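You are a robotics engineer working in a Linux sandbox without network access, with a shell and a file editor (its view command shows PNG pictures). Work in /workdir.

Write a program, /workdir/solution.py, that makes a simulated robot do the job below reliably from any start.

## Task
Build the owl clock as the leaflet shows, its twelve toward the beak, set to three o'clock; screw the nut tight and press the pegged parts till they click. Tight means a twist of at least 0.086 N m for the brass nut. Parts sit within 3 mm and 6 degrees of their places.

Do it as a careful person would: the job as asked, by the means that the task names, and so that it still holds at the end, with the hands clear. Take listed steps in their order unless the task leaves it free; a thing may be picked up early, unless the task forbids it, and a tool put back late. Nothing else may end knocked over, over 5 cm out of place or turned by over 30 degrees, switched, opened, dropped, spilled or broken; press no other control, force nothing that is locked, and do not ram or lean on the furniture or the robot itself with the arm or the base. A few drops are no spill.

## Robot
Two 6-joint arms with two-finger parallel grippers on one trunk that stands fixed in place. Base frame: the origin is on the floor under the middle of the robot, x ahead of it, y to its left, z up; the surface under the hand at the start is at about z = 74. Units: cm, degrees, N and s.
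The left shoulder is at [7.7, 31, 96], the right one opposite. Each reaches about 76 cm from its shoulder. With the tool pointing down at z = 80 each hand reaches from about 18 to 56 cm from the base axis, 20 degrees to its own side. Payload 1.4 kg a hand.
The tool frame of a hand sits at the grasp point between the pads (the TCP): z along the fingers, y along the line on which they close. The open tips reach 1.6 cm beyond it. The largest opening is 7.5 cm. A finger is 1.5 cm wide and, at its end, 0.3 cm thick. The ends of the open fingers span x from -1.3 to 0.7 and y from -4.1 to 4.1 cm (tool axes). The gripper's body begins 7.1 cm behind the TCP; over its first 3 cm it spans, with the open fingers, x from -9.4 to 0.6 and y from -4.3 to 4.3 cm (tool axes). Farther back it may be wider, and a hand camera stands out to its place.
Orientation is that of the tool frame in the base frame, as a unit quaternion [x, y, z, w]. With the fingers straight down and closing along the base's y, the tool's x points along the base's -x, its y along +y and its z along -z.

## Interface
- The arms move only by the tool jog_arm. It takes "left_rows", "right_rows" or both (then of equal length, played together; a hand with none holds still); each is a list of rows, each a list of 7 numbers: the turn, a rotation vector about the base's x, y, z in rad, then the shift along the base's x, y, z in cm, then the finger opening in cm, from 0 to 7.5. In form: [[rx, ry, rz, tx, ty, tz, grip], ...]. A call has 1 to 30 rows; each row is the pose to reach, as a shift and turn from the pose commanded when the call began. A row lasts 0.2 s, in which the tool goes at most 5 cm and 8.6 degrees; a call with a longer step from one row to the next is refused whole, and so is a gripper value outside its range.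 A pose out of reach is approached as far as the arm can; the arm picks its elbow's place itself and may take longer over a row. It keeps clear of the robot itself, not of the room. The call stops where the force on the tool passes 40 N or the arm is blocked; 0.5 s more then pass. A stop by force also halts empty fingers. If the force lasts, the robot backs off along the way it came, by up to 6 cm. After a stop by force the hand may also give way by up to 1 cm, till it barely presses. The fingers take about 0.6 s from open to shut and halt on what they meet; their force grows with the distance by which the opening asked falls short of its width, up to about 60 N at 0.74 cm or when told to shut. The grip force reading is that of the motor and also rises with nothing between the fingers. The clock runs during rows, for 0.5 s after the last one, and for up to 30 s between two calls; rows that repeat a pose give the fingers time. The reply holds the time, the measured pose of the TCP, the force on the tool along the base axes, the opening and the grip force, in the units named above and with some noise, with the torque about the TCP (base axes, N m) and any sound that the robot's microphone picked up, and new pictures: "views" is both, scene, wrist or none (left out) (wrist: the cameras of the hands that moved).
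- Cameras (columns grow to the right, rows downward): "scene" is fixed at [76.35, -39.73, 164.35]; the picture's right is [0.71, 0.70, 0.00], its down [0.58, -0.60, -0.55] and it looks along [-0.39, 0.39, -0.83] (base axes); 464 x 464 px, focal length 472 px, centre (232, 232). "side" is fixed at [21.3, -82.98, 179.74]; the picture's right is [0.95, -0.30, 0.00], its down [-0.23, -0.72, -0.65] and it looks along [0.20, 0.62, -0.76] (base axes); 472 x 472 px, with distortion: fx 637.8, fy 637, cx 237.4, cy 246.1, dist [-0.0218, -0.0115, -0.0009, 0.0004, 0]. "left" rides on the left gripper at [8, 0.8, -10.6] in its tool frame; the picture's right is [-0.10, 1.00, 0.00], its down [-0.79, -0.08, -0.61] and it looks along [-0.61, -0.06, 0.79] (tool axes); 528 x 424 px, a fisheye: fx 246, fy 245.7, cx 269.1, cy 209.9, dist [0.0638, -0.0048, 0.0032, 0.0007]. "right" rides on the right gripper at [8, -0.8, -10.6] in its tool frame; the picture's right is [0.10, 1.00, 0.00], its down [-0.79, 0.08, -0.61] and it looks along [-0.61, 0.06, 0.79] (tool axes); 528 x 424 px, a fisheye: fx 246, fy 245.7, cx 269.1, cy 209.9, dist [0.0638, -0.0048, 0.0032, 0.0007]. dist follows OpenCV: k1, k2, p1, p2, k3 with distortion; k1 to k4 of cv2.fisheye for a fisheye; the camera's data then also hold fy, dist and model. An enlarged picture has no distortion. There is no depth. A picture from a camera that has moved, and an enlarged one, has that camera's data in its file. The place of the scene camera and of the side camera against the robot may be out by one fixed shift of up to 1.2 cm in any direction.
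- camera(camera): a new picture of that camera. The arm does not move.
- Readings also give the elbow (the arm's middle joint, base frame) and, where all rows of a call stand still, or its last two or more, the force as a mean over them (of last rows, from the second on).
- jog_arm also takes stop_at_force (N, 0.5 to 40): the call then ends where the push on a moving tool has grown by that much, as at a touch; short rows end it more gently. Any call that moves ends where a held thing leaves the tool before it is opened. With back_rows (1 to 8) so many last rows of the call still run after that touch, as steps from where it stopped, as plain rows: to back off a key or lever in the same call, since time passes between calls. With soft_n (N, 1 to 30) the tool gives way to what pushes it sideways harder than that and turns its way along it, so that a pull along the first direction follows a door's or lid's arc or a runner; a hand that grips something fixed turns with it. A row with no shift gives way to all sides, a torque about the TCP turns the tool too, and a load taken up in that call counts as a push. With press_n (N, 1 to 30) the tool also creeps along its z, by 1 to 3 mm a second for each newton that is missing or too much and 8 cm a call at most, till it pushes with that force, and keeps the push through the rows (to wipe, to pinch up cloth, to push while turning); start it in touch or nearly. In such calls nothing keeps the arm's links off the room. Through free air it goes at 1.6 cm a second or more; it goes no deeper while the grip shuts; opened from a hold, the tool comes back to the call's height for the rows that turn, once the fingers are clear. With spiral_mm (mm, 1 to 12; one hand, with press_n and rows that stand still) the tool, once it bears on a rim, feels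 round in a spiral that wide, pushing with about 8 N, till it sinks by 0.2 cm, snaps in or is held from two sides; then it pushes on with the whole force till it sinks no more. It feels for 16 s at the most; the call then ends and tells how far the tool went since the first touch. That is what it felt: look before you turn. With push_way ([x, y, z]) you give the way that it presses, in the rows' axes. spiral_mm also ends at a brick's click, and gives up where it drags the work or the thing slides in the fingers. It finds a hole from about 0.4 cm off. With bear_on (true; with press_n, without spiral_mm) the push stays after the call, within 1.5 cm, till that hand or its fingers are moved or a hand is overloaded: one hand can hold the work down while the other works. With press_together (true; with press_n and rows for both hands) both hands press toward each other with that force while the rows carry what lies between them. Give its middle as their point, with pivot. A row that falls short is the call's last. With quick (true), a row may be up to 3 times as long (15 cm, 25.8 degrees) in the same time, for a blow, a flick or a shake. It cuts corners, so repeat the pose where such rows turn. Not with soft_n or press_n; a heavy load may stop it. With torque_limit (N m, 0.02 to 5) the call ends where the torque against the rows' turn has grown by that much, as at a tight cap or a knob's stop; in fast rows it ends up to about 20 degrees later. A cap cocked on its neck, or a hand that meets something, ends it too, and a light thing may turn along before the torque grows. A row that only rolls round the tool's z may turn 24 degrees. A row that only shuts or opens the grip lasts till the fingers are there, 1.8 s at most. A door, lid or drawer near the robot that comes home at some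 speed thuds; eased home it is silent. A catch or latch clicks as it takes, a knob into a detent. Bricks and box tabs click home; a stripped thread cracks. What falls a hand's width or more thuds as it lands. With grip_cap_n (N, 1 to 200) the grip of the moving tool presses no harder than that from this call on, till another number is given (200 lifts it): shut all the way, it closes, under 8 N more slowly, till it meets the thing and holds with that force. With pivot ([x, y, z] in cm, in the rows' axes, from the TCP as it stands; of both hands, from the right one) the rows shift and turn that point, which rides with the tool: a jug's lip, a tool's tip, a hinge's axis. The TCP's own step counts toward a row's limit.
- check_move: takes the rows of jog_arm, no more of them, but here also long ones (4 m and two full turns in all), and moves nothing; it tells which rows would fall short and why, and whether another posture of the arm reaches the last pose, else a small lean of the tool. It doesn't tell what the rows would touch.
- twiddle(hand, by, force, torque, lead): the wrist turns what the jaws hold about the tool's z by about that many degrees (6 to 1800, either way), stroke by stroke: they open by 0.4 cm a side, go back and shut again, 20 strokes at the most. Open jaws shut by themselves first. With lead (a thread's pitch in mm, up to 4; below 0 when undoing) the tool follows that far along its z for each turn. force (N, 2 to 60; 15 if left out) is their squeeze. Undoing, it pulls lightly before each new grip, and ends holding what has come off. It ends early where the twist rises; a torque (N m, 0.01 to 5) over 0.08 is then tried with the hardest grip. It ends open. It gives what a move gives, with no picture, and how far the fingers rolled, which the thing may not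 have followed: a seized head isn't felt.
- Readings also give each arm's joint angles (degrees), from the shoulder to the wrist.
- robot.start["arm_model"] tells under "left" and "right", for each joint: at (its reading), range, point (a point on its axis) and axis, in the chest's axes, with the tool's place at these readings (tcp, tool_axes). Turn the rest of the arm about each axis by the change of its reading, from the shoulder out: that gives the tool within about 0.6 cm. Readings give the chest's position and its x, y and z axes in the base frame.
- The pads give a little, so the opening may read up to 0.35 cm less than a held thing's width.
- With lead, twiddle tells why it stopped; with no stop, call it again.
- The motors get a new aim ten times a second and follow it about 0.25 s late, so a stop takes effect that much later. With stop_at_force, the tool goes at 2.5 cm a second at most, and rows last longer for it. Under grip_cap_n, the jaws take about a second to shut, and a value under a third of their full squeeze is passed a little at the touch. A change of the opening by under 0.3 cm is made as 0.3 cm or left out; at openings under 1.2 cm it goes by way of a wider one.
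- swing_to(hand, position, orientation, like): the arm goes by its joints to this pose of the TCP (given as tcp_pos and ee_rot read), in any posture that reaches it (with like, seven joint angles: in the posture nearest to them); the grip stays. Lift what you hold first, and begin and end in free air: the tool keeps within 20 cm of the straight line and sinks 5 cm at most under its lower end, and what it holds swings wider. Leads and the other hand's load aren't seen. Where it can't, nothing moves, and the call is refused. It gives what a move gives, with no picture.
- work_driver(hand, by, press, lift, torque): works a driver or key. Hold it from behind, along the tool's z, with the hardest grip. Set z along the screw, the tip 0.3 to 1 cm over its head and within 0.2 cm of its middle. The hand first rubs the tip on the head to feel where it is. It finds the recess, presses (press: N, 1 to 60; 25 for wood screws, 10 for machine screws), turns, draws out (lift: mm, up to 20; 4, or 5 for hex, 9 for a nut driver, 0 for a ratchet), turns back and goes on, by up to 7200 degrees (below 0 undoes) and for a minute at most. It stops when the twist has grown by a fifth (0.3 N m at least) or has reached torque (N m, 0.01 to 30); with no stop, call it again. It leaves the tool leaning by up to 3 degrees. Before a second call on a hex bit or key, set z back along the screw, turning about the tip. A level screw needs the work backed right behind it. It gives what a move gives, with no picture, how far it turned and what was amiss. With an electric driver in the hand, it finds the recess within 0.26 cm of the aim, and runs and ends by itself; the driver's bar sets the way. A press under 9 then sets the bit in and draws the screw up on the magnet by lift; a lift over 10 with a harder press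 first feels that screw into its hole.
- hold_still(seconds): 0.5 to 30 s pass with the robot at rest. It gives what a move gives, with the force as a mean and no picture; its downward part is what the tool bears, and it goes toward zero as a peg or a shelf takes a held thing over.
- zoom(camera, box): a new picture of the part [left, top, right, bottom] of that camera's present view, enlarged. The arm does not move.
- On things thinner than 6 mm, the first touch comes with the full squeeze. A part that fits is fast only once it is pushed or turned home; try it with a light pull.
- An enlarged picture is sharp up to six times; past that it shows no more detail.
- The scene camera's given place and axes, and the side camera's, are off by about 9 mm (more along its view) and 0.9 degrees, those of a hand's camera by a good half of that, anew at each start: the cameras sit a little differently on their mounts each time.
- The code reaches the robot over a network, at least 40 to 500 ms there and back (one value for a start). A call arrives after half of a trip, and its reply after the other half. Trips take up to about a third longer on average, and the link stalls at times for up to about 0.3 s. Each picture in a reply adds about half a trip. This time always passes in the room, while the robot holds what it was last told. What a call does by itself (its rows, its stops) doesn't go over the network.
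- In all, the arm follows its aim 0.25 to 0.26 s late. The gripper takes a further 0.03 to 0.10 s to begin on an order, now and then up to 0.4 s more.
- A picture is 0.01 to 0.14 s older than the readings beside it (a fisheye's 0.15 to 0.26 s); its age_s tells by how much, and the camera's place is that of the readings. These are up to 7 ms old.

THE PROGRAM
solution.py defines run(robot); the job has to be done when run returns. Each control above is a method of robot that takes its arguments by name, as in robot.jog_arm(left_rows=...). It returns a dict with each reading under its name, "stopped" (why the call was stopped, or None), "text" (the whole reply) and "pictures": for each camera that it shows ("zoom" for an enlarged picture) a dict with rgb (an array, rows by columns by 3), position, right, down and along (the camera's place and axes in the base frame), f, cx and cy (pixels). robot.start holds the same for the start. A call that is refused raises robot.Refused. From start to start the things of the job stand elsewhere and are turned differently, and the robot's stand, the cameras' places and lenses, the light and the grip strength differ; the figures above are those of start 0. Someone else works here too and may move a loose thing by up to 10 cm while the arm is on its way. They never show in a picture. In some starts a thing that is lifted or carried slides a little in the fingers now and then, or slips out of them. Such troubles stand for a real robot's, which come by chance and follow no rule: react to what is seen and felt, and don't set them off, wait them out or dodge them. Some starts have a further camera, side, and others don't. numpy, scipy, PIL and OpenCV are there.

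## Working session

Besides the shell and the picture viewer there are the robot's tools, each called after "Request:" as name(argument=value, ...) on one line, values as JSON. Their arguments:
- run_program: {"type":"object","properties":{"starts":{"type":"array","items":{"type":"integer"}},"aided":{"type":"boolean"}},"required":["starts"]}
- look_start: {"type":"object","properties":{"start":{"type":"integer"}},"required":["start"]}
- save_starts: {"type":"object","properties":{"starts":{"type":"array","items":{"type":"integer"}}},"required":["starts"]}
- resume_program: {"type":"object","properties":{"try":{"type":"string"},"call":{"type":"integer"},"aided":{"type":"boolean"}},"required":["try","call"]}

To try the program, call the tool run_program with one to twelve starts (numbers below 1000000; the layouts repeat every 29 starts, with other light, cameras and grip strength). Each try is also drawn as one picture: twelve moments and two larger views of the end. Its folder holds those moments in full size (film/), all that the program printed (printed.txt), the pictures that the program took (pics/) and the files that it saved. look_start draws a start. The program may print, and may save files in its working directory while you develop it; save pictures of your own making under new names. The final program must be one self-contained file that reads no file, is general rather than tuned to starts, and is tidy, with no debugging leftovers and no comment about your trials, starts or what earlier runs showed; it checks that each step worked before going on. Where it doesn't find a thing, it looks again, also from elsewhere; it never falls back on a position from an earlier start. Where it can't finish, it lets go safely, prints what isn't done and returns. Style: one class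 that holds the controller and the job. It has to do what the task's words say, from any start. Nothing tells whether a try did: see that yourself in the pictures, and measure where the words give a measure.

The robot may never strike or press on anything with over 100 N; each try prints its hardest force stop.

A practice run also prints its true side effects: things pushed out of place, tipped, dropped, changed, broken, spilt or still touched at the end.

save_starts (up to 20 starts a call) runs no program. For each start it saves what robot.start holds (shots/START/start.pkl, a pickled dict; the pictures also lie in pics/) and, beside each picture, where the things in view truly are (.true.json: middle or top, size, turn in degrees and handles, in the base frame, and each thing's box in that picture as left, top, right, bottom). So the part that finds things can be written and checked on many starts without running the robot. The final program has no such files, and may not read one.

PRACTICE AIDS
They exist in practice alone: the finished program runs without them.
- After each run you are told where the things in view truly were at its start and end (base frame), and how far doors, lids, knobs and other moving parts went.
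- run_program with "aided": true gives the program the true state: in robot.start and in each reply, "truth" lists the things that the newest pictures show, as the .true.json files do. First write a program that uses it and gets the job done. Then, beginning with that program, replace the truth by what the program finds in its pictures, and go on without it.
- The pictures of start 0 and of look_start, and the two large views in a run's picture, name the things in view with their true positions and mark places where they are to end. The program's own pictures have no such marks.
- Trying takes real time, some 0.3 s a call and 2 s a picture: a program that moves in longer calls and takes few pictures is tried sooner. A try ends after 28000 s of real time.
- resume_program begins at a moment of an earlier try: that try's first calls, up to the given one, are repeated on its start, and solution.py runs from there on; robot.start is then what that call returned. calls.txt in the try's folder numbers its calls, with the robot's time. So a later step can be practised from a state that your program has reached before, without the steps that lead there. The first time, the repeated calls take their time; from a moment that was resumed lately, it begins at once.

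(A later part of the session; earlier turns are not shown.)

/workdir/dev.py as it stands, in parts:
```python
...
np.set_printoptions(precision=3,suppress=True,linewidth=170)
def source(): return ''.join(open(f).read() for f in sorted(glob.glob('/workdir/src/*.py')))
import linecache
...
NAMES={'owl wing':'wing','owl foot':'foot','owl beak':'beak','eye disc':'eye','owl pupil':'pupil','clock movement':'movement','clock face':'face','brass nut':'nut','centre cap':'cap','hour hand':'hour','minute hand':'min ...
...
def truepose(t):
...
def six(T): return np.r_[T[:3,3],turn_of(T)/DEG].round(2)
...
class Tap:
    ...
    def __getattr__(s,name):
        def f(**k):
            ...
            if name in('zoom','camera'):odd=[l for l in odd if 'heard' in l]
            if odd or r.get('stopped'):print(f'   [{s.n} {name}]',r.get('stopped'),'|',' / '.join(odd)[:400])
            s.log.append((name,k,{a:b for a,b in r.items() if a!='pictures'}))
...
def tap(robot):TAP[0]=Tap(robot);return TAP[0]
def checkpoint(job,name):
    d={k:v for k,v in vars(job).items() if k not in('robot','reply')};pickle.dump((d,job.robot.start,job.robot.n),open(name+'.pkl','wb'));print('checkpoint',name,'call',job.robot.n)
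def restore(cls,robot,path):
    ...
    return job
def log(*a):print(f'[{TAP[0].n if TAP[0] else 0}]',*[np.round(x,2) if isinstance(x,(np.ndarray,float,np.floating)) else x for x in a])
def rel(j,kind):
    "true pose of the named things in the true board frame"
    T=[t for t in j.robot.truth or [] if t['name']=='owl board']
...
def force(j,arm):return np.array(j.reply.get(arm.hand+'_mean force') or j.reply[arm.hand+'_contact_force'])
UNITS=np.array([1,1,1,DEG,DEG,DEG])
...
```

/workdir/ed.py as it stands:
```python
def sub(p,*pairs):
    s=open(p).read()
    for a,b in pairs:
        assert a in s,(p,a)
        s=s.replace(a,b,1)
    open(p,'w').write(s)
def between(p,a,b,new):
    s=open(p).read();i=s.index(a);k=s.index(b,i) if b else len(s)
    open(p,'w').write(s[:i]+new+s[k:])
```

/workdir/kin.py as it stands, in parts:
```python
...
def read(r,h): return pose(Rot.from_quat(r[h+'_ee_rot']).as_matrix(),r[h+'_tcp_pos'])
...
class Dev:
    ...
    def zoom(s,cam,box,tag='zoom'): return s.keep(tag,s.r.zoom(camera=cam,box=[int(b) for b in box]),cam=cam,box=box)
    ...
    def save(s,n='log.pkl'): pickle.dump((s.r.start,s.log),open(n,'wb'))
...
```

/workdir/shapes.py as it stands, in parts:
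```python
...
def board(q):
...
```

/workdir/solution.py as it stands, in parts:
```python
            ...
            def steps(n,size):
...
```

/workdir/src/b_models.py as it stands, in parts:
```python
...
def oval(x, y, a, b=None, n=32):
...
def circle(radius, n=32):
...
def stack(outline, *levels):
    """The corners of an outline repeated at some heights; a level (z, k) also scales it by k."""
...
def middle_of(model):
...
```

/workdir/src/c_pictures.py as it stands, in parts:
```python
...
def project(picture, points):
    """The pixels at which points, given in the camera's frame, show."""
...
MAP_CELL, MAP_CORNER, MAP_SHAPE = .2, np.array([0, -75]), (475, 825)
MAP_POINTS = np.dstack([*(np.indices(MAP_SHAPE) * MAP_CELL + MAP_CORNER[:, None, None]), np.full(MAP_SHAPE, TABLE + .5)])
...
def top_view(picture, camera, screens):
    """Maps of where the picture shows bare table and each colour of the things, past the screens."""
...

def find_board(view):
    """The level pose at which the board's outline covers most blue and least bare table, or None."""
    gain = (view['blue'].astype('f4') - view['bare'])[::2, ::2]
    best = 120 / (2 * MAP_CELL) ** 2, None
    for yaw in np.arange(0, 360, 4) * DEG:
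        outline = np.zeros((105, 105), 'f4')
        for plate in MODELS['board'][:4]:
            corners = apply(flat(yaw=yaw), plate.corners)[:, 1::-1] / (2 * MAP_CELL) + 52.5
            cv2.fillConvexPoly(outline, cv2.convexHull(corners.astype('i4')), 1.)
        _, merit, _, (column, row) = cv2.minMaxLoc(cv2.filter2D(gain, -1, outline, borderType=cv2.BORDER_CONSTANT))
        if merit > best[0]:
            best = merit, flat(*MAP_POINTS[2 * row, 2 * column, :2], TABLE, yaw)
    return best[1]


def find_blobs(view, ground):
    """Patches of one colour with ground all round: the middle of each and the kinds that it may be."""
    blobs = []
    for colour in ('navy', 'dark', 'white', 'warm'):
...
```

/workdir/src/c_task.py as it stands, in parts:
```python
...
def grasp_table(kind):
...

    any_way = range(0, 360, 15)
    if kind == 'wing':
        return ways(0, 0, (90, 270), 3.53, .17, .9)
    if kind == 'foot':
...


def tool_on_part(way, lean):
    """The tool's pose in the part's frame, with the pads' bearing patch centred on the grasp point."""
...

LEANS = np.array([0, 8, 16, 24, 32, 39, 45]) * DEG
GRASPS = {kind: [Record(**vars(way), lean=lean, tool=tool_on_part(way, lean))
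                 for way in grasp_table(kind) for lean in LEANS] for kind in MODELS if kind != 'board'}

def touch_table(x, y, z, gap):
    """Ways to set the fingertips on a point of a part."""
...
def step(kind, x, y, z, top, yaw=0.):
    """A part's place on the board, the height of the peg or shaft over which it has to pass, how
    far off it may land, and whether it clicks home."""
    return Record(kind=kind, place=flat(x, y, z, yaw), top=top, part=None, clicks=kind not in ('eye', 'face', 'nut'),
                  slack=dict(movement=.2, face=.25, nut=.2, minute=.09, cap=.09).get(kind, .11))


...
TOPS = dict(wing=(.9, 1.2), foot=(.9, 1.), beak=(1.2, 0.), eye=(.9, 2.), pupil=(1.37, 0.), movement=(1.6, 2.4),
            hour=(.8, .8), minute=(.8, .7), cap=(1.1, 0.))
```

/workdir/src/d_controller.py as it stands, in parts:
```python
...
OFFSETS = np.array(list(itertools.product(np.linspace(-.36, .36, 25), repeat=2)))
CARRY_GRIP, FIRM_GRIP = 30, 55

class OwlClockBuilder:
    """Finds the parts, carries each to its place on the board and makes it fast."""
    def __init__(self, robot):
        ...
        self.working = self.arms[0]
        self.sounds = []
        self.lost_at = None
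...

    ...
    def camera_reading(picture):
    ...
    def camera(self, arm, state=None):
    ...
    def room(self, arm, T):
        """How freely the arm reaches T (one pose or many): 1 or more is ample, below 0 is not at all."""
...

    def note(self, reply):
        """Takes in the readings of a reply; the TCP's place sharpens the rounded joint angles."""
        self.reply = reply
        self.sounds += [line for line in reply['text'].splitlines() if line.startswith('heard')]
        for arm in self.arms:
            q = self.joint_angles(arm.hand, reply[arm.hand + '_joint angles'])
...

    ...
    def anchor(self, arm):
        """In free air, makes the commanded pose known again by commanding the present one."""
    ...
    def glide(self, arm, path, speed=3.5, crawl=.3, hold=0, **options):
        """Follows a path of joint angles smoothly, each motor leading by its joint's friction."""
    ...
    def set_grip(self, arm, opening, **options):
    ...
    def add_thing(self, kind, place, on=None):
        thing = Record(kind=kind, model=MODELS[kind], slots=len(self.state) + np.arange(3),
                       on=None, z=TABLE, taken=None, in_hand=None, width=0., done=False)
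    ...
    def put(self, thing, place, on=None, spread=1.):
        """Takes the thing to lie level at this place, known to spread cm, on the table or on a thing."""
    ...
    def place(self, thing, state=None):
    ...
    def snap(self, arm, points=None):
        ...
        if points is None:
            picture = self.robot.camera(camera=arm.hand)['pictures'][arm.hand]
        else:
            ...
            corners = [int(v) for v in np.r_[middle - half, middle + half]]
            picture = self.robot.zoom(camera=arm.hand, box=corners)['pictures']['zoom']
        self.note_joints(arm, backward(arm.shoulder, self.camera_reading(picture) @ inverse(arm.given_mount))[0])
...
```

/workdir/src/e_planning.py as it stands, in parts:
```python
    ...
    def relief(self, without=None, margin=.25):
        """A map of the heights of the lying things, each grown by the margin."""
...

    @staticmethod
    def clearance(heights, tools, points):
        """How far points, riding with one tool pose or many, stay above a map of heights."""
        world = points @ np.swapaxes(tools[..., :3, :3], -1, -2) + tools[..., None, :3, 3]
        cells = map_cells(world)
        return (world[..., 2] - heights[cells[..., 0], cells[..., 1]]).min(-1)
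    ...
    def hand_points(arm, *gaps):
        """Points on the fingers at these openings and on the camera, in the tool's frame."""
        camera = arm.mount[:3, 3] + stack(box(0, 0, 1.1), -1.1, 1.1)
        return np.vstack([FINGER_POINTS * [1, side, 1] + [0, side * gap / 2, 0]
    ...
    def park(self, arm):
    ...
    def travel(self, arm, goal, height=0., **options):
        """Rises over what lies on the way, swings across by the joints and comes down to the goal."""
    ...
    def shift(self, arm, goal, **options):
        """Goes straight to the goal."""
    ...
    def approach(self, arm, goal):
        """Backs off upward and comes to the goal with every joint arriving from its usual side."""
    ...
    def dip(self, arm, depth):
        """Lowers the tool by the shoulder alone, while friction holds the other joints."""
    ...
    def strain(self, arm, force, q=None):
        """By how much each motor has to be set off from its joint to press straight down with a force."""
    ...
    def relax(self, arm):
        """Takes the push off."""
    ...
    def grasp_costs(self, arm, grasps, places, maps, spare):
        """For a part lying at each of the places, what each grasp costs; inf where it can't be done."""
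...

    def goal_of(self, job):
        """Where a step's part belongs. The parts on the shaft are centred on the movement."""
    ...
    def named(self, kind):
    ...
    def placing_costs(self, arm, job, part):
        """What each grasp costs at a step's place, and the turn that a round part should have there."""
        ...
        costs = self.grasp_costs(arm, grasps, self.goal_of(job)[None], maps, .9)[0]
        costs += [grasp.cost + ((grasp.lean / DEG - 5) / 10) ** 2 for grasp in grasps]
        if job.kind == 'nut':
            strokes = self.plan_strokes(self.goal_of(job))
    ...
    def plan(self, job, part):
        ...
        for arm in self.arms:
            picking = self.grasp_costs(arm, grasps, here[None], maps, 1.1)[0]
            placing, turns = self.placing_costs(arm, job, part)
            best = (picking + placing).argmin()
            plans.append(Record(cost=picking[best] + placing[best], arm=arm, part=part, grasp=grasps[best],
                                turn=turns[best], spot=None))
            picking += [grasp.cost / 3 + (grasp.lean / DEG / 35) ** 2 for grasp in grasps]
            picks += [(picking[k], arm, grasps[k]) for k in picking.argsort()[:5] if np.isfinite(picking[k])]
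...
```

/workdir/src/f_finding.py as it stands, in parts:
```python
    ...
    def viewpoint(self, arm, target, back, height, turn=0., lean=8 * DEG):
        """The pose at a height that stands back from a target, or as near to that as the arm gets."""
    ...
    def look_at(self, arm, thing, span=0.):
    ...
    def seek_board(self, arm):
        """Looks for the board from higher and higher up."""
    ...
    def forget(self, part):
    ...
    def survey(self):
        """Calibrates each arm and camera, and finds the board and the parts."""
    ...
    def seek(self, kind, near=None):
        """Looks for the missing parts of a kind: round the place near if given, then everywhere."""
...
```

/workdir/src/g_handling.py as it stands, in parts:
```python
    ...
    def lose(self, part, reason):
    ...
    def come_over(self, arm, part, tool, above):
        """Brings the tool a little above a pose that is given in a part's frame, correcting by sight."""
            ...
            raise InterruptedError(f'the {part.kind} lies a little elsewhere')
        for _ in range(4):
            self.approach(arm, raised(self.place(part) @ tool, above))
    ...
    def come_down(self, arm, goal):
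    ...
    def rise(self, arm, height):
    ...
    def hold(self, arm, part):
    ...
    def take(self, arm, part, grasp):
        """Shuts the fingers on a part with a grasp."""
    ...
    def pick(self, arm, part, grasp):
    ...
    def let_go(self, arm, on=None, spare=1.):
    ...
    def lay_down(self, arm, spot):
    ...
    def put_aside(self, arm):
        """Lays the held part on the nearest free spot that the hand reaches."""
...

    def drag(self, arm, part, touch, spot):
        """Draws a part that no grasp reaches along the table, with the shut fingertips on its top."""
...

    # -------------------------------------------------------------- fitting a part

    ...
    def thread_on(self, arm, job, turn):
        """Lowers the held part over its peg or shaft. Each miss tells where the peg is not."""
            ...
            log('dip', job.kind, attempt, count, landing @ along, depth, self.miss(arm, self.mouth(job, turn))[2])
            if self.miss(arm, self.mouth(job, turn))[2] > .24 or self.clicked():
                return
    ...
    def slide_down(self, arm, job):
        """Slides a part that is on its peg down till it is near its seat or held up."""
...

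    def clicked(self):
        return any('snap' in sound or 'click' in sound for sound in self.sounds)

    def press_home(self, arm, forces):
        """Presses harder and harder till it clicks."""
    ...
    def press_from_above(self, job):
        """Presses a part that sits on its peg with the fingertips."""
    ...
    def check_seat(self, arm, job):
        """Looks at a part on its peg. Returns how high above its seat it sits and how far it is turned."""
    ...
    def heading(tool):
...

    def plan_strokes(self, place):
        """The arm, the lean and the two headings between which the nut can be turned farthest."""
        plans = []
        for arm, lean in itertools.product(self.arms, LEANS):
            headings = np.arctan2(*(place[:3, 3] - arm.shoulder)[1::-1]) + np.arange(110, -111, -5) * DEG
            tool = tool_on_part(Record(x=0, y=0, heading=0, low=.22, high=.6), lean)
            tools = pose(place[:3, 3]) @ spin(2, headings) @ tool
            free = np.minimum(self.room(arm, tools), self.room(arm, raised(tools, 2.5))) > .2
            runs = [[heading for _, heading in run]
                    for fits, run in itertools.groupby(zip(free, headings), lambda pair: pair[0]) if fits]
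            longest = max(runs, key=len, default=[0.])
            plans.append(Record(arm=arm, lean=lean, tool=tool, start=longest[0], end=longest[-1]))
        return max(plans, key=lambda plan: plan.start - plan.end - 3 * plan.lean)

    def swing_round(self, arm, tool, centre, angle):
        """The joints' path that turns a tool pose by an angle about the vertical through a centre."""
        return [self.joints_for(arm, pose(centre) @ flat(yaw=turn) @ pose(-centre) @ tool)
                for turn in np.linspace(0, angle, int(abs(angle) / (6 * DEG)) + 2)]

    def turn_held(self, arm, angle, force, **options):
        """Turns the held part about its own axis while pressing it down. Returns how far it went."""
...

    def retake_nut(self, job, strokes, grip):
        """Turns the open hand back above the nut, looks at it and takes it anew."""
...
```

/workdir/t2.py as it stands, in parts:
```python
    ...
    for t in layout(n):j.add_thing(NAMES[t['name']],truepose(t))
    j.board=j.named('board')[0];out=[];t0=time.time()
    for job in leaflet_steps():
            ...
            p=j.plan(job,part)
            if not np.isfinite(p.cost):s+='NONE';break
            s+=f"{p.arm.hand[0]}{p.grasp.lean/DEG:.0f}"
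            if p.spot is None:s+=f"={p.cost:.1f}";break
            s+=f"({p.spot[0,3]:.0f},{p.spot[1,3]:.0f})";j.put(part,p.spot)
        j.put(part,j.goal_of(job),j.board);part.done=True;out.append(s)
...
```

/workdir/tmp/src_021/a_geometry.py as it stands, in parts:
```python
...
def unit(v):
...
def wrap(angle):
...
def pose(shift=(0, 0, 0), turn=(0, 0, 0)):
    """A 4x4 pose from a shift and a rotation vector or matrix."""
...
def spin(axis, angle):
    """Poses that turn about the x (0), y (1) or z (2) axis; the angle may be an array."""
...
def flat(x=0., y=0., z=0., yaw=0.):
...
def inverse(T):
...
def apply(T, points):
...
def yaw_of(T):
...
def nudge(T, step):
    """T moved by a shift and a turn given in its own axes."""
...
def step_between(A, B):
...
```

View /workdir/tmp/m.png

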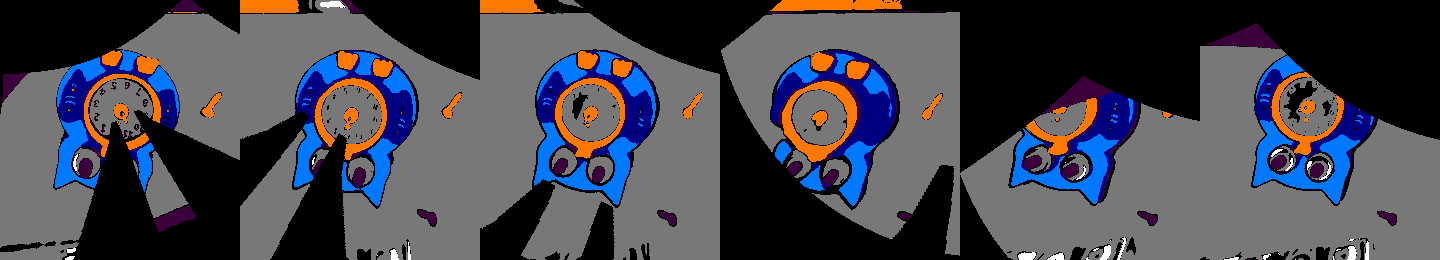

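```bash
cd /workdir && python - <<'E'
from ed import *
P='/workdir/src/'
between(P+'c_pictures.py','def find_board(view):','def find_blobs','''def find_board(view):
    """The level pose at which the board, less dial and eyes, covers most blue and least bare table, or None."""
    gain = ((view['blue'] | view['navy']).astype('f4') - view['bare'])[::2, ::2]
    shapes = [(plate.corners, 1.) for plate in MODELS['board'][:4]]
    shapes += [(stack(oval(*disc), 0), 0.) for disc in ((0, 0, 6.5), (3.6, 11.5, 2.8), (-3.6, 11.5, 2.8))]
    best = 70 / (2 * MAP_CELL) ** 2, None
    for yaw in np.arange(0, 360, 4) * DEG:
        outline = np.zeros((105, 105), 'f4')
        for corners, weight in shapes:
            cells = apply(flat(yaw=yaw), corners)[:, 1::-1] / (2 * MAP_CELL) + 52.5
            cv2.fillConvexPoly(outline, cv2.convexHull(cells.astype('i4')), weight)
        _, merit, _, (column, row) = cv2.minMaxLoc(cv2.filter2D(gain, -1, outline, borderType=cv2.BORDER_CONSTANT))
        if merit > best[0]:
            best = merit, flat(*MAP_POINTS[2 * row, 2 * column, :2], TABLE, yaw)
    return best[1]


''')
sub(P+'c_task.py',("part=None, clicks=","part=None, tried=[], clicks="),
 ("return Record(kind=kind, place=flat(x, y, z, yaw), top=top, part=None, tried=[], clicks=kind not in ('eye', 'face', 'nut'),\n                  slack=",
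  "return Record(kind=kind, place=flat(x, y, z, yaw), top=top, part=None, tried=[],\n                  clicks=kind not in ('eye', 'face', 'nut'),\n                  slack="))
sub(P+'d_controller.py',("CARRY_GRIP, FIRM_GRIP = 30, 55","CARRY_GRIP, NUT_GRIP, FIRM_GRIP = 30, 35, 55\nNUT_TWIST = .16"),
 ("""        self.reply = reply
        self.sounds += [line for line in reply['text'].splitlines() if line.startswith('heard')]
""","""        self.reply = self.listen(reply)
"""),
 ("""    def note(self, reply):""","""    def listen(self, reply):
        self.clicked |= any(line.startswith('heard') and ('snap' in line or 'click' in line)
                            for line in reply['text'].splitlines())
        return reply

    def note(self, reply):"""),
 ("self.sounds = []","self.clicked = False"),
 ("self.robot.camera(camera=arm.hand)['pictures']","self.listen(self.robot.camera(camera=arm.hand))['pictures']"),
 ("self.robot.zoom(camera=arm.hand, box=corners)['pictures']","self.listen(self.robot.zoom(camera=arm.hand, box=corners))['pictures']"))
sub(P+'e_planning.py',("""            picking = self.grasp_costs(arm, grasps, here[None], maps, 1.1)[0]
""","""            picking = self.grasp_costs(arm, grasps, here[None], maps, 1.1)[0]
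            picking += [1.5 * sum(hand is arm and tried is grasp for hand, tried in job.tried) for grasp in grasps]
"""))
open(P+'e_planning.py','a').write('''
    def plan_drag(self, part):
        """The arm, the touch on a part's top and the nearer spot to which the way is free."""
        here, heights = self.place(part), self.relief(part, .7)
        corners = np.vstack([body.corners for body in part.model])
        touches = touch_table(*middle_of(part.model), corners[:, 2].max(), 0.)
        plans = []
        for arm, turn, length in itertools.product(self.arms, np.arange(-60, 61, 15) * DEG, (3, 5, 7, 9, 11, 13)):
            way = apply(flat(yaw=turn), length * unit((arm.shoulder - here[:3, 3]) * [1, 1, 0]))
            spots = np.array([pose(share * way) @ here for share in np.linspace(0, 1, 12)])
            if self.clearance(heights, spots[2:], corners * [1, 1, 0]).min() > -.01:
                costs = self.grasp_costs(arm, touches, spots[[0, -1]], [heights], 0).sum(0) - length * np.cos(turn)
                plans.append(Record(cost=costs.min(), arm=arm, touch=touches[costs.argmin()], spot=spots[-1]))
        plans = [plan for plan in plans if np.isfinite(plan.cost)]
        if not plans:
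            raise RuntimeError(f'the {part.kind} is out of reach')
        return min(plans, key=lambda plan: plan.cost)
''')
G=P+'g_handling.py'
s=open(G).read().replace('self.clicked()','self.clicked');open(G,'w').write(s)
between(G,"    def clicked(self):","    def press_home","")
between(G,"    def drag(self","    # -------------------------------------------------------------- fitting a part",'''    def drag(self, part):
        """Draws a part that no grasp reaches along the table, with the shut fingertips on its top."""
        plan = self.plan_drag(part)
        arm, touch = plan.arm, plan.touch
        arm.grip = 0.
        self.come_over(arm, part, touch.tool, .9)
        self.dip(arm, (self.tool(arm) - self.place(part) @ touch.tool)[2, 3] + .4)
        path = self.line(arm, self.tool(arm), plan.spot @ touch.tool)
        self.glide(arm, [q + self.strain(arm, 2, q) for q in path], speed=1., hold=1)
        log('dragged', six(self.place(part)), six(self.tool(arm) @ inverse(touch.tool)), force(self, arm))
        self.put(part, self.tool(arm) @ inverse(touch.tool))
        part.z = TABLE
        self.rise(arm, 4)
        if not self.look_at(arm, part, 1.8):
            self.lose(part, 'has not followed the fingertips')

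    def empty_hand(self, job):
        """After a setback, gets rid of what the working hand holds, or takes note that it is gone."""
        arm = self.working
        part = arm.holds
        if part is None:
            return
        if part is job.part:
            self.let_go(arm, self.board)
        elif arm.gap < part.width - .35:
            self.lost_at, arm.holds = self.place(part)[:3, 3], None
            self.forget(part)
        else:
            self.put_aside(arm)

''')
between(G,"    def plan_strokes(self","    def swing_round",'''    def plan_strokes(self, place):
        """The arm, the lean and the two headings between which the nut can be turned farthest."""
        plans = []
        for arm, lean in itertools.product(self.arms, LEANS):
            outward = np.arctan2(*(place[:3, 3] - arm.shoulder)[1::-1])
            headings = outward + np.arange(110, -111, -5) * DEG
            tool = tool_on_part(Record(x=0, y=0, heading=0, low=.28, high=.65), lean)
            tools = pose(place[:3, 3]) @ spin(2, headings) @ tool
            free = np.minimum(self.room(arm, tools), self.room(arm, raised(tools, 2.5))) > .2
            runs = [[heading for _, heading in run]
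                    for fits, run in itertools.groupby(zip(free, headings), lambda pair: pair[0]) if fits]
            longest = max(runs, key=len, default=[outward])
            plans.append(Record(arm=arm, lean=lean, tool=tool, outward=outward, start=longest[0], end=longest[-1]))
        return max(plans, key=lambda plan: plan.start - plan.end - 3 * plan.lean)

    def turn_to(self, strokes, heading):
        """The angle by which the hand has to turn to a heading within the strokes' range."""
        return heading - strokes.outward - wrap(self.heading(self.tool(strokes.arm)) - strokes.outward)

''')
between(G,"    def retake_nut(self",None,'''    def retake_nut(self, job, strokes, heading, grip):
        """Turns the open hand to a heading above the nut, looks at it and takes it anew."""
        def goal():
            return flat(*self.goal_of(job)[:2, 3], self.place(nut)[2, 3], heading) @ strokes.tool

        arm, nut = strokes.arm, job.part
        above, arm.grip = raised(self.tool(arm), 1.8), 4.4
        if np.linalg.norm((goal() - above)[:2, 3]) > 2:
            self.travel(arm, raised(goal(), 3))
        else:
            if not arm.anchored:
                self.shift(arm, above)
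                self.anchor(arm)
            self.glide(arm, self.swing_round(arm, above, self.place(nut)[:3, 3], self.turn_to(strokes, heading)))
        self.approach(arm, raised(goal(), 1.2))
        expected = nut.z
        if not self.check_seat(arm, job):
            raise InterruptedError('the nut does not show on the shaft')
        nut.z = max(job.place[2, 3], expected + .4 * (nut.z - expected))
        if np.linalg.norm((goal() - self.tool(arm))[:2, 3]) > .7:
            raise InterruptedError('the nut is no longer under the hand')
        self.come_down(arm, goal())
        log('retake', nut.z, six(inverse(goal()) @ self.tool(arm)), rel(self, 'face'))
        self.set_grip(arm, 0, grip_cap_n=grip)
        self.put(nut, flat(*self.goal_of(job)[:2, 3], self.place(nut)[2, 3]), self.board, .05)
        self.hold(arm, nut)

    def screw_nut(self, job):
        """Screws the nut down, stroke by stroke, till a fresh stroke meets the full twist at once."""
        strokes = self.plan_strokes(self.goal_of(job))
        arm, nut, seat, grip = strokes.arm, job.part, job.place[2, 3], NUT_GRIP
        for _ in range(int(16 * np.pi / (strokes.start - strokes.end + .1)) + 6):
            if arm.holds is None:
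                self.retake_nut(job, strokes, strokes.start, grip)
            height = min(self.place(nut)[2, 3] - TABLE - seat, NUT_RUN)
            turned = self.turn_held(arm, self.turn_to(strokes, strokes.end), 3 if height > .45 else 1,
                                    speed=3 if height > .1 else 1.5, torque_limit=NUT_TWIST)
            twisted = 'torque' in (self.reply['stopped'] or '')
            log('turned', height, turned / DEG, twisted, self.reply[arm.hand + '_ft_torque'][2], rel(self, 'nut'))
            self.relax(arm)
            self.let_go(arm, self.board, 2.)
            nut.z = seat + max(0, height + turned / (2 * np.pi) * NUT_PITCH)
            if twisted and turned > -25 * DEG and height < .15:
                return self.rise(arm, 3)
            if height < .03 and not twisted:
                grip = min(grip + 5, FIRM_GRIP)
        raise RuntimeError('the nut does not get tight')
''')
sub(P+'d_controller.py',("NUT_TWIST = .16","NUT_PITCH, NUT_RUN, NUT_TWIST = .1, .6, .16"))
open(P+'h_job.py','w').write('''
    # -------------------------------------------------------------- the job

    def bring(self, job):
        """Makes the next move with a part for a step. Returns whether it has come onto its peg."""
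        self.seek(job.kind, self.lost_at)
        plan = min((self.plan(job, part) for part in self.named(job.kind) if not part.done), key=lambda plan: plan.cost)
        log('plan', job.kind, plan.arm.hand, plan.grasp.lean / DEG, plan.cost, six(self.place(plan.part))[[0, 1, 5]],
            plan.spot is not None and six(plan.spot)[[0, 1, 5]])
        if not np.isfinite(plan.cost):
            self.drag(plan.part)
            return False
        job.tried.append((plan.arm, plan.grasp))
        self.pick(plan.arm, plan.part, plan.grasp)
        if plan.spot is not None:
            self.lay_down(plan.arm, plan.spot)
            return False
        self.clicked = False
        self.thread_on(plan.arm, job, plan.turn)
        job.part = plan.part
        self.slide_down(plan.arm, job)
        if job.clicks and not self.clicked:
            self.set_grip(plan.arm, 0, grip_cap_n=FIRM_GRIP)
            self.press_home(plan.arm, (5, 9, 13, 17, 21, 25))
        if job.kind != 'nut':
            self.let_go(plan.arm, self.board)
            self.rise(plan.arm, 3)
        return True

    def find_on_seat(self, job):
        """Checks a step's part from where the hand is, and if need be from other sides."""
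        arm = self.working
        for turn in (None, -40, 40):
            if turn:
                arm.grip = 7.5
                self.travel(arm, self.viewpoint(arm, self.goal_of(job)[:3, 3], 3, 85, turn * DEG), hold=1)
            seat = self.check_seat(arm, job)
            if seat:
                return seat
        part, job.part = job.part, None
        self.lose(part, 'is not on its peg')

    def true_up(self, job, turn):
        """Takes a part on the shaft again and turns it back by the angle that it is off."""
        costs = [self.placing_costs(arm, job, job.part)[0] for arm in self.arms]
        index, best = np.unravel_index(np.argmin(costs), np.shape(costs))
        arm = self.arms[index]
        self.take(arm, job.part, GRASPS[job.kind][best])
        self.turn_held(arm, -turn, 0, speed=.5)
        self.let_go(arm, self.board)
        self.rise(arm, 3)

    def make_fast(self, job):
        """Sees to it that a part on its peg has clicked home, sits low and points the right way."""
        if job.kind == 'face':
            self.named('movement')[0].model = SHAFT_ABOVE_FACE
        if job.kind == 'nut':
            return self.screw_nut(job)
        for _ in range(4):
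            seat = self.find_on_seat(job)
            if job.clicks and not self.clicked or seat.height > .25 and job.kind in TOPS:
                self.press_from_above(job)
            elif job.top > 6 and abs(seat.turn) > 3 * DEG:
                self.true_up(job, seat.turn)
            elif seat.height < .25:
                return
        raise RuntimeError(f'the {job.kind} does not go home')

    def install(self, job):
        """Does one step of the leaflet, and goes on after setbacks."""
        for _ in range(14):
            try:
                self.empty_hand(job)
                if job.part or self.bring(job):
                    self.make_fast(job)
                    job.part.done, job.part.z = True, job.place[2, 3]
                    return
            except InterruptedError as setback:
                print(f'Trying again: {setback}.')
        raise RuntimeError(f'the {job.kind} cannot be put in its place')

    def withdraw(self):
        """Lets go of what is held, and takes the hand away from the work."""
        arm = self.working
        try:
            self.empty_hand(next((job for job in self.steps if job.part is arm.holds), self.steps[-1]))
        except InterruptedError:
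            arm.holds = None
        self.park(arm)

    def build(self):
        try:
            self.survey()
            for job in self.steps:
                self.install(job)
            print('The owl clock is built.')
        except (RuntimeError, self.robot.Refused) as reason:
            left = [job.kind for job in self.steps if not (job.part and job.part.done)]
            print(f'Giving up: {reason}. Not done: {", ".join(left)}.')
        self.withdraw()


def run(robot):
    OwlClockBuilder(robot).build()
''')
E
cat > t5b.py <<'E'
from dev import *
d,start,n=pickle.load(open('runs/024_start0/seated.pkl','rb'));j=OwlClockBuilder.__new__(OwlClockBuilder);vars(j).update(d);arm=j.arms[0]
for f in sorted(glob.glob('runs/024_start0/fits/09[67]*board.pkl')):
    p,kind,a,k=pickle.load(open(f,'rb'));p['smooth']=cv2.GaussianBlur(p['rgb'].astype('f4'),(0,0),.7)
    cam=j.place(j.board)@inverse(a[0]);T=find_board(top_view(p,cam,a[2][:2]));print(T is not None and six(T))
E
python t5b.py
python - <<'E'
from ed import *
sub('/workdir/t2.py',("if not np.isfinite(p.cost):s+='NONE';break","if not np.isfinite(p.cost):\n                try:d=j.plan_drag(part)\n                except RuntimeError:s+='NONE';break\n                s+=f'DRAG{d.touch.lean/DEG:.0f}({d.spot[0,3]:.0f},{d.spot[1,3]:.0f})';j.put(part,d.spot);continue"),("range(3)","range(4)"))
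E
(python t2.py 0 1 2 3 4 5 6 > tmp/a.txt 2>&1 & python t2.py 7 8 9 10 11 12 13 14 > tmp/b.txt 2>&1; wait); cat tmp/a.txt tmp/b.txt
```

```text
[  41.2   12.6   74.    -0.    -0.  -104. ]
[  41.6   11.8   74.    -0.    -0.  -100. ]
[  41.6   11.8   74.    -0.    -0.  -100. ]
[  42.   11.   74.   -0.   -0. -100.]
[  41.2   11.    74.    -0.    -0.  -100. ]
[  41.2   11.4   74.    -0.    -0.  -100. ]
160
0 15 wing:r16=2.9 wing:r0(36,-8)l8=0.1 foot:r24(54,-20)r8=0.1 foot:r8=0.1 beak:r0(36,-10)l8=0.1 eye:l16=1.3 eye:r0(34,-12)l8=0.1 pupil:r39(42,-4)l8=0.1 pupil:l39(54,26)l8=0.1 movement:l8=0.1 face:l8=0.1 nut:l0=0.3 hour:l39(54,28)l8=0.3 minute:l0=0.8 cap:l8=1.6
1 15 wing:r0(38,-12)l16=1.4 wing:r0(36,-10)l8=0.1 foot:r16=1.2 foot:r24(44,-2)l8=0.1 beak:r0(36,-10)l0=3.1 eye:r45(44,-12)l32=7.3 eye:l24=3.9 pupil:r0(46,-14)l32=7.3 pupil:l24=3.7 movement:l8=0.1 face:l8=0.1 nut:l0=0.3 hour:l0=1.4 minute:l45(54,38)l8=0.1 cap:l8=0.1
2 10 wing:r8=0.1 wing:r0(34,-10)l8=0.1 foot:l8=0.1 foot:r16=1.2 beak:r0(32,-14)l0=0.3 eye:r0(44,-6)l16=1.2 eye:r0(32,-12)l8=0.1 pupil:l0=0.7 pupil:l16=2.0 movement:l8=0.1 face:l8=0.1 nut:l24(52,52)l0=0.3 hour:l8=1.8 minute:l8=0.3 cap:l32(54,32)l8=0.1
3 8 wing:r16=2.9 wing:r24(34,-10)l8=0.1 foot:r8=1.1 foot:r0(34,-12)l8=0.1 beak:l8=0.4 eye:l0=0.4 eye:r0(36,-10)l8=0.1 pupil:l0=0.4 pupil:r0(34,-12)l8=0.1 movement:l8=0.1 face:l8=0.1 nut:l0=0.3 hour:l0=0.3 minute:l8=0.1 cap:l8=1.6
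4 12 wing:DRAG45(56,-21)DRAG16(45,-23)NONE wing:r8(40,-6)l8=0.1 foot:r32=13.1 foot:r24=3.6 beak:r0(38,-10)l16=2.7 eye:r16(46,-8)l24=3.7 eye:r0(38,-8)l8=0.1 pupil:r32(48,-6)l24=3.7 pupil:r0(38,-8)l8=0.1 movement:l24=8.9 face:l0(48,46)l0=0.5 nut:l32=7.4 hour:l24=6.6 minute:l24=8.4 cap:l24=6.8
5 11 wing:l32(48,4)l8=0.1 wing:r45(48,4)l8=0.1 foot:r0(38,-8)l8=0.1 foot:r0(36,-10)l8=0.1 beak:l0=0.3 eye:l8=0.1 eye:r24(46,0)l8=0.1 pupil:l8=0.1 pupil:r0(42,-4)l8=0.1 movement:l39(50,54)l8=0.1 face:l8=0.1 nut:l0=0.9 hour:l8=0.6 minute:l8=3.1 cap:l0=2.8
6 10 wing:r8=0.1 wing:DRAG45(55,-25)r0(38,-14)l16=2.6 foot:r32(52,-12)r8=0.1 foot:r8=0.1 beak:l8=1.9 eye:r0(38,-12)l16=2.5 eye:r0(38,-8)l8=0.2 pupil:r0(40,-10)l16=2.8 pupil:r45(40,-8)l0=0.3 movement:l8=3.1 face:l8=0.1 nut:l0=0.3 hour:l24(50,54)l8=1.6 minute:l8=0.1 cap:l8=1.6
160
7 10 wing:l8(44,2)l8=0.1 wing:r0(36,-10)l8=0.1 foot:r24(46,2)l8=0.1 foot:l8=0.1 beak:l16=1.5 eye:r0(42,-8)l16=2.0 eye:r39(48,2)l0=0.5 pupil:r24(50,2)l16=2.2 pupil:r0(40,-8)l0=0.7 movement:l8=0.1 face:l8=0.1 nut:NONE hour:l8=2.7 minute:l39(54,38)l8=0.1 cap:l39(54,32)l8=0.1
8 14 wing:r45(36,0)l8=0.1 wing:r32(34,-4)l8=0.1 foot:l8=0.1 foot:r0(36,-6)l8=0.1 beak:l16=1.2 eye:r0(36,-14)l24=3.6 eye:l16=1.5 pupil:r0(42,-12)l24=3.6 pupil:r0(38,-12)l16=1.7 movement:l8=0.1 face:l32(54,50)l8=0.1 nut:l0=0.4 hour:l39(54,42)l8=1.6 minute:l8=3.1 cap:l8=0.1
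9 15 wing:r45(50,-8)r8=0.1 wing:DRAG45(56,-25)r16(36,-10)l8=0.1 foot:r8=0.1 foot:r8=0.1 beak:r16=2.7 eye:l16=2.5 eye:r0(32,-12)l8=0.1 pupil:r16=3.4 pupil:r0(36,-10)l8=0.1 movement:l8=0.1 face:l8=0.1 nut:l0=0.4 hour:l24(54,26)l8=1.6 minute:l8=0.1 cap:l8=0.1
10 7 wing:r45(44,-6)l16=1.2 wing:r0(40,-6)l8=0.1 foot:r16=1.2 foot:r24(40,-6)l8=0.1 beak:r24(46,-6)l24=5.1 eye:r45(46,-8)l24=6.8 eye:r0(42,-12)l24=4.0 pupil:r45(48,-6)l24=7.2 pupil:r0(40,-14)l24=4.1 movement:l8=0.1 face:l0=1.4 nut:l0=0.3 hour:l0=0.3 minute:l8=2.2 cap:l16=3.3
11 6 wing:r8=0.2 wing:r32(38,20)l8=0.1 foot:r8=0.1 foot:r8=0.1 beak:r0(38,-12)l16=3.2 eye:l45(54,20)l24=5.4 eye:r45(42,-12)l24=3.6 pupil:r32=7.3 pupil:r39(44,-10)l24=3.6 movement:l8=0.1 face:l8=0.1 nut:l0=0.3 hour:l8=0.6 minute:l0=1.2 cap:NONE
12 6 wing:r0(40,-16)l32=10.5 wing:DRAG45(56,-33)r8=0.3 foot:r8=0.6 foot:r8=0.1 beak:r0(36,-10)l8=0.1 eye:r45(34,-8)l8=0.1 eye:r39(34,-8)l8=0.1 pupil:r0(36,-10)l8=0.1 pupil:l16=1.3 movement:l8=0.5 face:l0=1.3 nut:l8=0.3 hour:l0=3.3 minute:l0=0.8 cap:l0=2.0
13 13 wing:r24=3.8 wing:r0(36,-10)l8=0.1 foot:r8=1.0 foot:l8=1.1 beak:l8=0.1 eye:r16(44,-2)l8=0.1 eye:r0(34,-12)l8=0.1 pupil:r0(36,-10)l8=0.1 pupil:l32(50,6)l8=0.1 movement:l0=3.5 face:l32(54,48)l8=0.1 nut:l0=0.3 hour:l0=0.3 minute:l8=3.1 cap:l8=1.6
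14 7 wing:r0(36,-34)r8=0.1 wing:r39(30,-16)l0=0.4 foot:r0=0.9 foot:r8=0.1 beak:r0(30,-14)l8=0.4 eye:l16=1.8 eye:r0(30,-14)l8=0.1 pupil:r16=3.3 pupil:r16(40,-6)l8=0.1 movement:l8=3.1 face:l8=0.1 nut:l0=0.3 hour:l8=0.6 minute:l16=1.2 cap:l8=1.6
```

```bash
cd /workdir && cat > t6.py <<'E'
from dev import *
ims=[]
for n,camn,hand in((0,'scene','right'),(0,'side','right'),(2,'side','left'),(3,'scene','right'),(3,'side','right'),(4,'scene','left')):
    s=pickle.load(open(f'shots/{n}/start.pkl','rb'))
    if camn not in s['pictures']:continue
    p=s['pictures'][camn];C=OwlClockBuilder.camera_reading(p);T=pose(s[hand+'_tcp_pos'],Rotation.from_quat(s[hand+'_ee_rot']).as_matrix())
    q=dict(p);q.pop('model',None)
    u=project(q,apply(inverse(C)@T,[[8,0,-10.6],[0,0,0],[9,0,-10.6],[8,0,-9.6]]));k=5;c=(u[0]*2+u[1])/3;sz=400
    im=cv2.warpAffine(p['rgb'],np.array([[k,0,sz/2-c[0]*k],[0,k,sz/2-c[1]*k]],float),(sz,sz),flags=cv2.INTER_CUBIC)
    im=(255*(im/255.)**.6).astype('u1')
    for v,col in zip(u,((255,0,0),(0,255,0),(255,255,0),(0,0,255))):cv2.circle(im,tuple(((v-c)*k+sz/2).astype(int).tolist()),3,col,-1)
    ims.append(im)
Image.fromarray(np.hstack(ims[:4])).save('tmp/m.png')
E
python t6.py
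```

```text
(no output)
```

View /workdir/tmp/m.png

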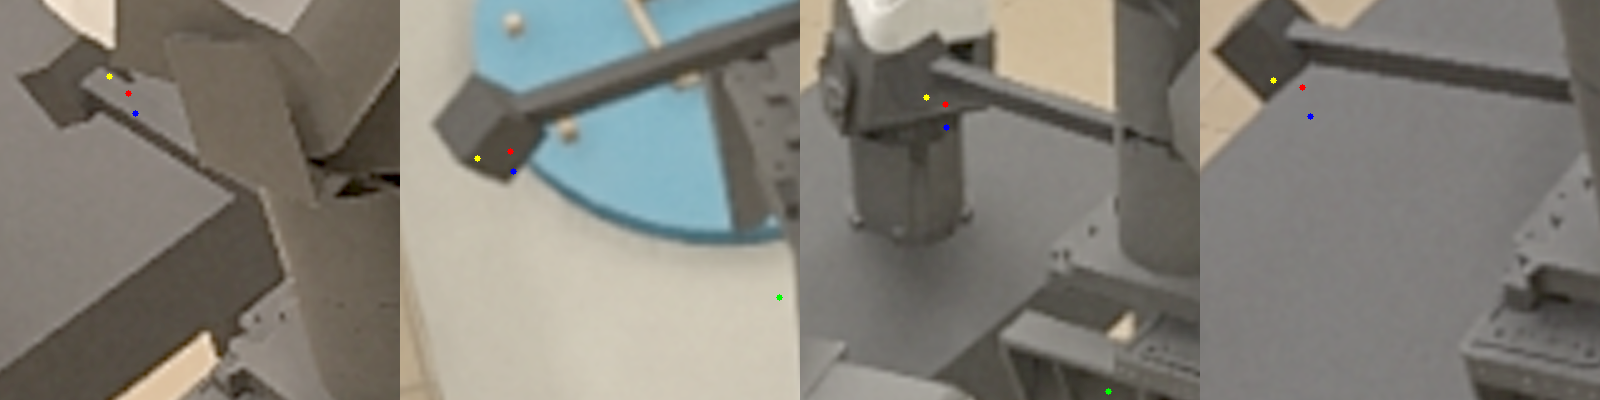

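```bash
cd /workdir && python - <<'E'
from ed import *
P='/workdir/src/'
sub(P+'c_task.py',("39, 45])","39, 45, 51])"),(" for kind in MODELS if kind != 'board'}"," for kind in MODELS}"),
 ("    if kind == 'wing':\n        return ways(0, 0, (90","""    if kind == 'board':
        return ways(0, 0, (90, 270), 6.04, 1.35, 1.83) + ways(2, 0, (0,), 6.04, 1.35, 1.83) + ways(-2, 0, (180,), 6.04, 1.35, 1.83)
    if kind == 'wing':
        return ways(0, 0, (90"""))
sub(P+'e_planning.py',("camera = arm.mount[:3, 3] + stack(box(0, 0, 1.1), -1.1, 1.1)","camera = apply(arm.mount, stack(box(0, 0, 1.3), -2.6, -1.3, 0))"),
 ("""        costs += [grasp.cost + ((grasp.lean / DEG - 5) / 10) ** 2 for grasp in grasps]
""","""        costs += self.fitting_costs(grasps)
"""),
 ("""    def goal_of(self, job):""","""    @staticmethod
    def fitting_costs(grasps):
        return np.array([grasp.cost + ((grasp.lean / DEG - 5) / 10) ** 2 for grasp in grasps])

    def goal_of(self, job):"""))
open(P+'e_planning.py','a').write('''
    def working_costs(self, places):
        """For the board at each of the places, how hard its pegs are to reach."""
        return sum(np.min([self.grasp_costs(arm, GRASPS[job.kind], places @ job.place, [], 0)
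                           + self.fitting_costs(GRASPS[job.kind]) for arm in self.arms], axis=(0, 2)).clip(0, 99)
                   for job in self.steps if job.kind != 'face')

    def plan_board_shift(self):
        """The arm, grasp and spot for a small shift of the board that brings far pegs within reach, or None."""
        here, grasps, heights = self.place(self.board), GRASPS['board'], self.relief(self.board, .8)
        present = self.working_costs(here[None])[0]
        log('working cost', present)
        if present < 70:
            return None
        middle = flat(*middle_of(self.board.model))
        outline = np.vstack([body.points[::3] for body in self.board.model[:4]]) * [1, 1, 0]
        ways = np.array([[here @ middle @ flat(share * x, share * y, 0, share * turn * DEG) @ inverse(middle)
                          for share in (.4, .7, 1)] for x, y in np.vstack([circle(4, 12), circle(2, 6), [0, 0]])
                         for turn in range(-24, 25, 8)])
        spots = ways[self.clearance(heights, ways, outline).min(1) > -.01, -1]
        if not len(spots):
            return None
        costs = np.array([self.grasp_costs(arm, grasps, spots, [heights], 1.1)
                          + self.grasp_costs(arm, grasps, here[None], [heights], 1.1) for arm in self.arms])
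        costs += self.fitting_costs(grasps) / 3 + self.working_costs(spots)[:, None]
        arm, spot, grasp = np.unravel_index(costs.argmin(), costs.shape)
        log('after shift', costs.min(), six(inverse(here @ middle) @ spots[spot] @ middle), grasps[grasp].lean / DEG)
        return Record(arm=self.arms[arm], grasp=grasps[grasp], spot=spots[spot]) if costs.min() < present else None
''')
sub(P+'g_handling.py',("    def empty_hand(self",'''    def shift_board(self):
        """Where pegs lie out of reach, takes the board by its frame and slides it a little."""
        plan = self.plan_board_shift()
        if plan is None:
            return
        self.take(plan.arm, self.board, plan.grasp)
        aim = plan.spot @ plan.grasp.tool
        self.shift(plan.arm, aim, speed=1., hold=1)
        lag = step_between(self.place(self.board), plan.spot)
        self.shift(plan.arm, nudge(plan.spot, lag * [1, 1, 0, 0, 0, 1]) @ plan.grasp.tool, speed=1., hold=1)
        log('board shifted', lag / UNITS, step_between(self.place(self.board), plan.spot) / UNITS)
        self.relax(plan.arm)
        self.let_go(plan.arm)
        self.board.z = TABLE
        self.seek_board(plan.arm)

    def empty_hand(self'''))
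sub('/workdir/t2.py',("out=[];t0=time.time()","out=[];t0=time.time();b=j.plan_board_shift()\n    if b:j.put(j.board,b.spot)"))
E
(python t2.py 4 1 10 12 > tmp/a.txt 2>&1 & python t2.py 7 11 8 > tmp/b.txt 2>&1; wait); cat tmp/a.txt tmp/b.txt
```

```text
160
[0] working cost 153.32
[0] after shift 37.95 [ -3.93  -1.05   0.     0.     0.   -24.  ] 32.0
4 12 wing:DRAG45(56,-21)r0(54,-22)r45=16.6 wing:r8(40,-6)l8=0.1 foot:r16=1.6 foot:r8=0.1 beak:r0(38,-10)l0=0.9 eye:r16(44,-8)l24=3.6 eye:r0(38,-8)l8=0.1 pupil:r32(46,-8)l24=3.6 pupil:r0(38,-8)l8=0.1 movement:l8=3.5 face:l0(54,42)l8=0.1 nut:l16=1.9 hour:l16=2.9 minute:l0=3.5 cap:l0=3.1
[0] working cost 27.09
1 16 wing:r0(38,-12)l16=1.4 wing:r0(36,-10)l8=0.1 foot:r16=1.2 foot:r24(44,-2)l8=0.1 beak:r0(36,-10)l0=3.1 eye:r45(44,-12)l32=7.3 eye:l24=3.9 pupil:r0(46,-14)l32=7.3 pupil:l24=3.7 movement:l8=0.1 face:l8=0.1 nut:l0=0.3 hour:l0=1.4 minute:l51(54,34)l8=0.1 cap:l8=0.1
[0] working cost 27.71
10 6 wing:r51(44,-6)l16=1.2 wing:r0(40,-6)l8=0.1 foot:r16=1.2 foot:r24(40,-6)l8=0.1 beak:r24(46,-6)l24=5.1 eye:r51(46,-8)l24=6.8 eye:r0(42,-12)l24=4.0 pupil:r45(48,-6)l24=7.2 pupil:r0(40,-14)l24=4.1 movement:l8=0.1 face:l0=1.4 nut:l0=0.3 hour:l0=0.3 minute:l8=2.2 cap:l16=3.3
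[0] working cost 14.82
12 6 wing:r0(40,-16)l32=10.5 wing:r51(54,-34)r8=0.1 foot:r8=0.6 foot:r8=0.1 beak:r0(36,-10)l8=0.1 eye:r45(34,-8)l8=0.1 eye:r39(34,-8)l8=0.1 pupil:r0(36,-10)l8=0.1 pupil:l16=1.3 movement:l8=0.5 face:l0=1.3 nut:l8=0.3 hour:l0=3.3 minute:l0=0.8 cap:l0=2.0
160
[0] working cost 6.64
7 11 wing:l8(44,2)l8=0.1 wing:r0(36,-10)l8=0.1 foot:r24(46,2)l8=0.1 foot:l8=0.1 beak:l16=1.5 eye:r0(42,-8)l16=2.0 eye:r39(48,2)l0=0.5 pupil:r24(50,2)l16=2.2 pupil:r0(40,-8)l0=0.7 movement:l8=0.1 face:l8=0.1 nut:l51(52,48)l0=0.3 hour:l8=2.7 minute:l39(54,38)l8=0.1 cap:l39(54,32)l8=0.1
[0] working cost 20.94
11 6 wing:r8=0.2 wing:r32(38,20)l8=0.1 foot:r8=0.1 foot:r8=0.1 beak:r0(38,-12)l16=3.2 eye:l45(54,20)l24=5.4 eye:r45(42,-12)l24=3.6 pupil:r32=7.3 pupil:r39(44,-10)l24=3.6 movement:l8=0.1 face:l8=0.1 nut:l0=0.3 hour:l8=0.6 minute:l0=1.2 cap:l51(54,24)l8=1.6
[0] working cost 12.46
8 13 wing:r45(36,0)l8=0.1 wing:r32(34,-4)l8=0.1 foot:l8=0.1 foot:r0(36,-6)l8=0.1 beak:l16=1.2 eye:r0(36,-14)l24=3.6 eye:l16=1.5 pupil:r0(42,-12)l24=3.6 pupil:r0(38,-12)l16=1.7 movement:l8=0.1 face:l32(54,50)l8=0.1 nut:l0=0.4 hour:l39(54,42)l8=1.6 minute:l8=3.1 cap:l8=0.1
```

```bash
cd /workdir && python - <<'E'
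from ed import *
P='/workdir/src/'
sub(P+'e_planning.py',("picking += [grasp.cost / 3 + (grasp.lean / DEG / 35) ** 2 for grasp in grasps]","picking += [grasp.cost / 3 + (grasp.lean / DEG / 35) ** 2 + 2 * (grasp.lean > 48 * DEG) for grasp in grasps]"))
sub(P+'h_job.py',("            self.survey()\n","            self.survey()\n            self.shift_board()\n"))
between('/workdir/dev.py',"def log(*a)","def rel","""def log(*a):
    with open('log.txt','a') as f:print(f'[{TAP[0].n if TAP[0] else 0}]',*[np.round(x,2) if isinstance(x,(np.ndarray,float,np.floating)) else x for x in a],file=f if TAP[0] else None)
""")
sub('/workdir/dev.py',("print(f'   [{s.n} {name}]',","log('   ',name,"),(";print('checkpoint',name,'call',job.robot.n)",";log('CHECKPOINT',name)"))
open('/workdir/dev.py','a').write('''
_print=print
def print(*a,**k):
    if 'file' not in k and TAP[0]:log('PRINT',*a);a=(f'[{TAP[0].n}]',)+a
    _print(*a,**k)
def instrument(j):
    "checkpoints and comparisons with the truth"
    C=OwlClockBuilder;install,survey=C.install,C.survey
    def s(j):
        survey(j);T=j.robot.start.get('truth')
        if T:
            out=[]
            for t in j.things:
                P=min((truepose(x) for x in T if NAMES[x['name']]==t.kind),key=lambda P:np.linalg.norm((P-j.place(t))[:2,3]),default=None)
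                if P is not None:out.append(f"{t.kind}:{np.linalg.norm((P-j.place(t))[:2,3]):.1f}/{0 if t.kind in ROUND else wrap(yaw_of(P)-yaw_of(j.place(t)))/DEG:.0f}")
            log('SURVEY',*out)
        checkpoint(j,'survey')
    def i(j,job):
        n=next(k for k,x in enumerate(j.steps) if x is job)
        if job.part and job.part.done:return
        install(j,job);log('DONE',n,job.kind,rel(j,job.kind));checkpoint(j,f'step{n}')
    C.install,C.survey=i,s
def final(j):
    if j.robot.start.get('truth'):
        j.robot.camera(camera='scene');print('END',{k:[x[0][2:] for x in rel(j,k) or []] for k in LOOKS})
''')
E
cat > solution.py <<'E'
import sys
sys.path.insert(0,'/workdir')
from dev import *
def run(robot):
    j=OwlClockBuilder(tap(robot));instrument(j);j.build();final(j)
E
cp solution.py devsol.py; python -c "import dev"
```

```text
(no output)
```

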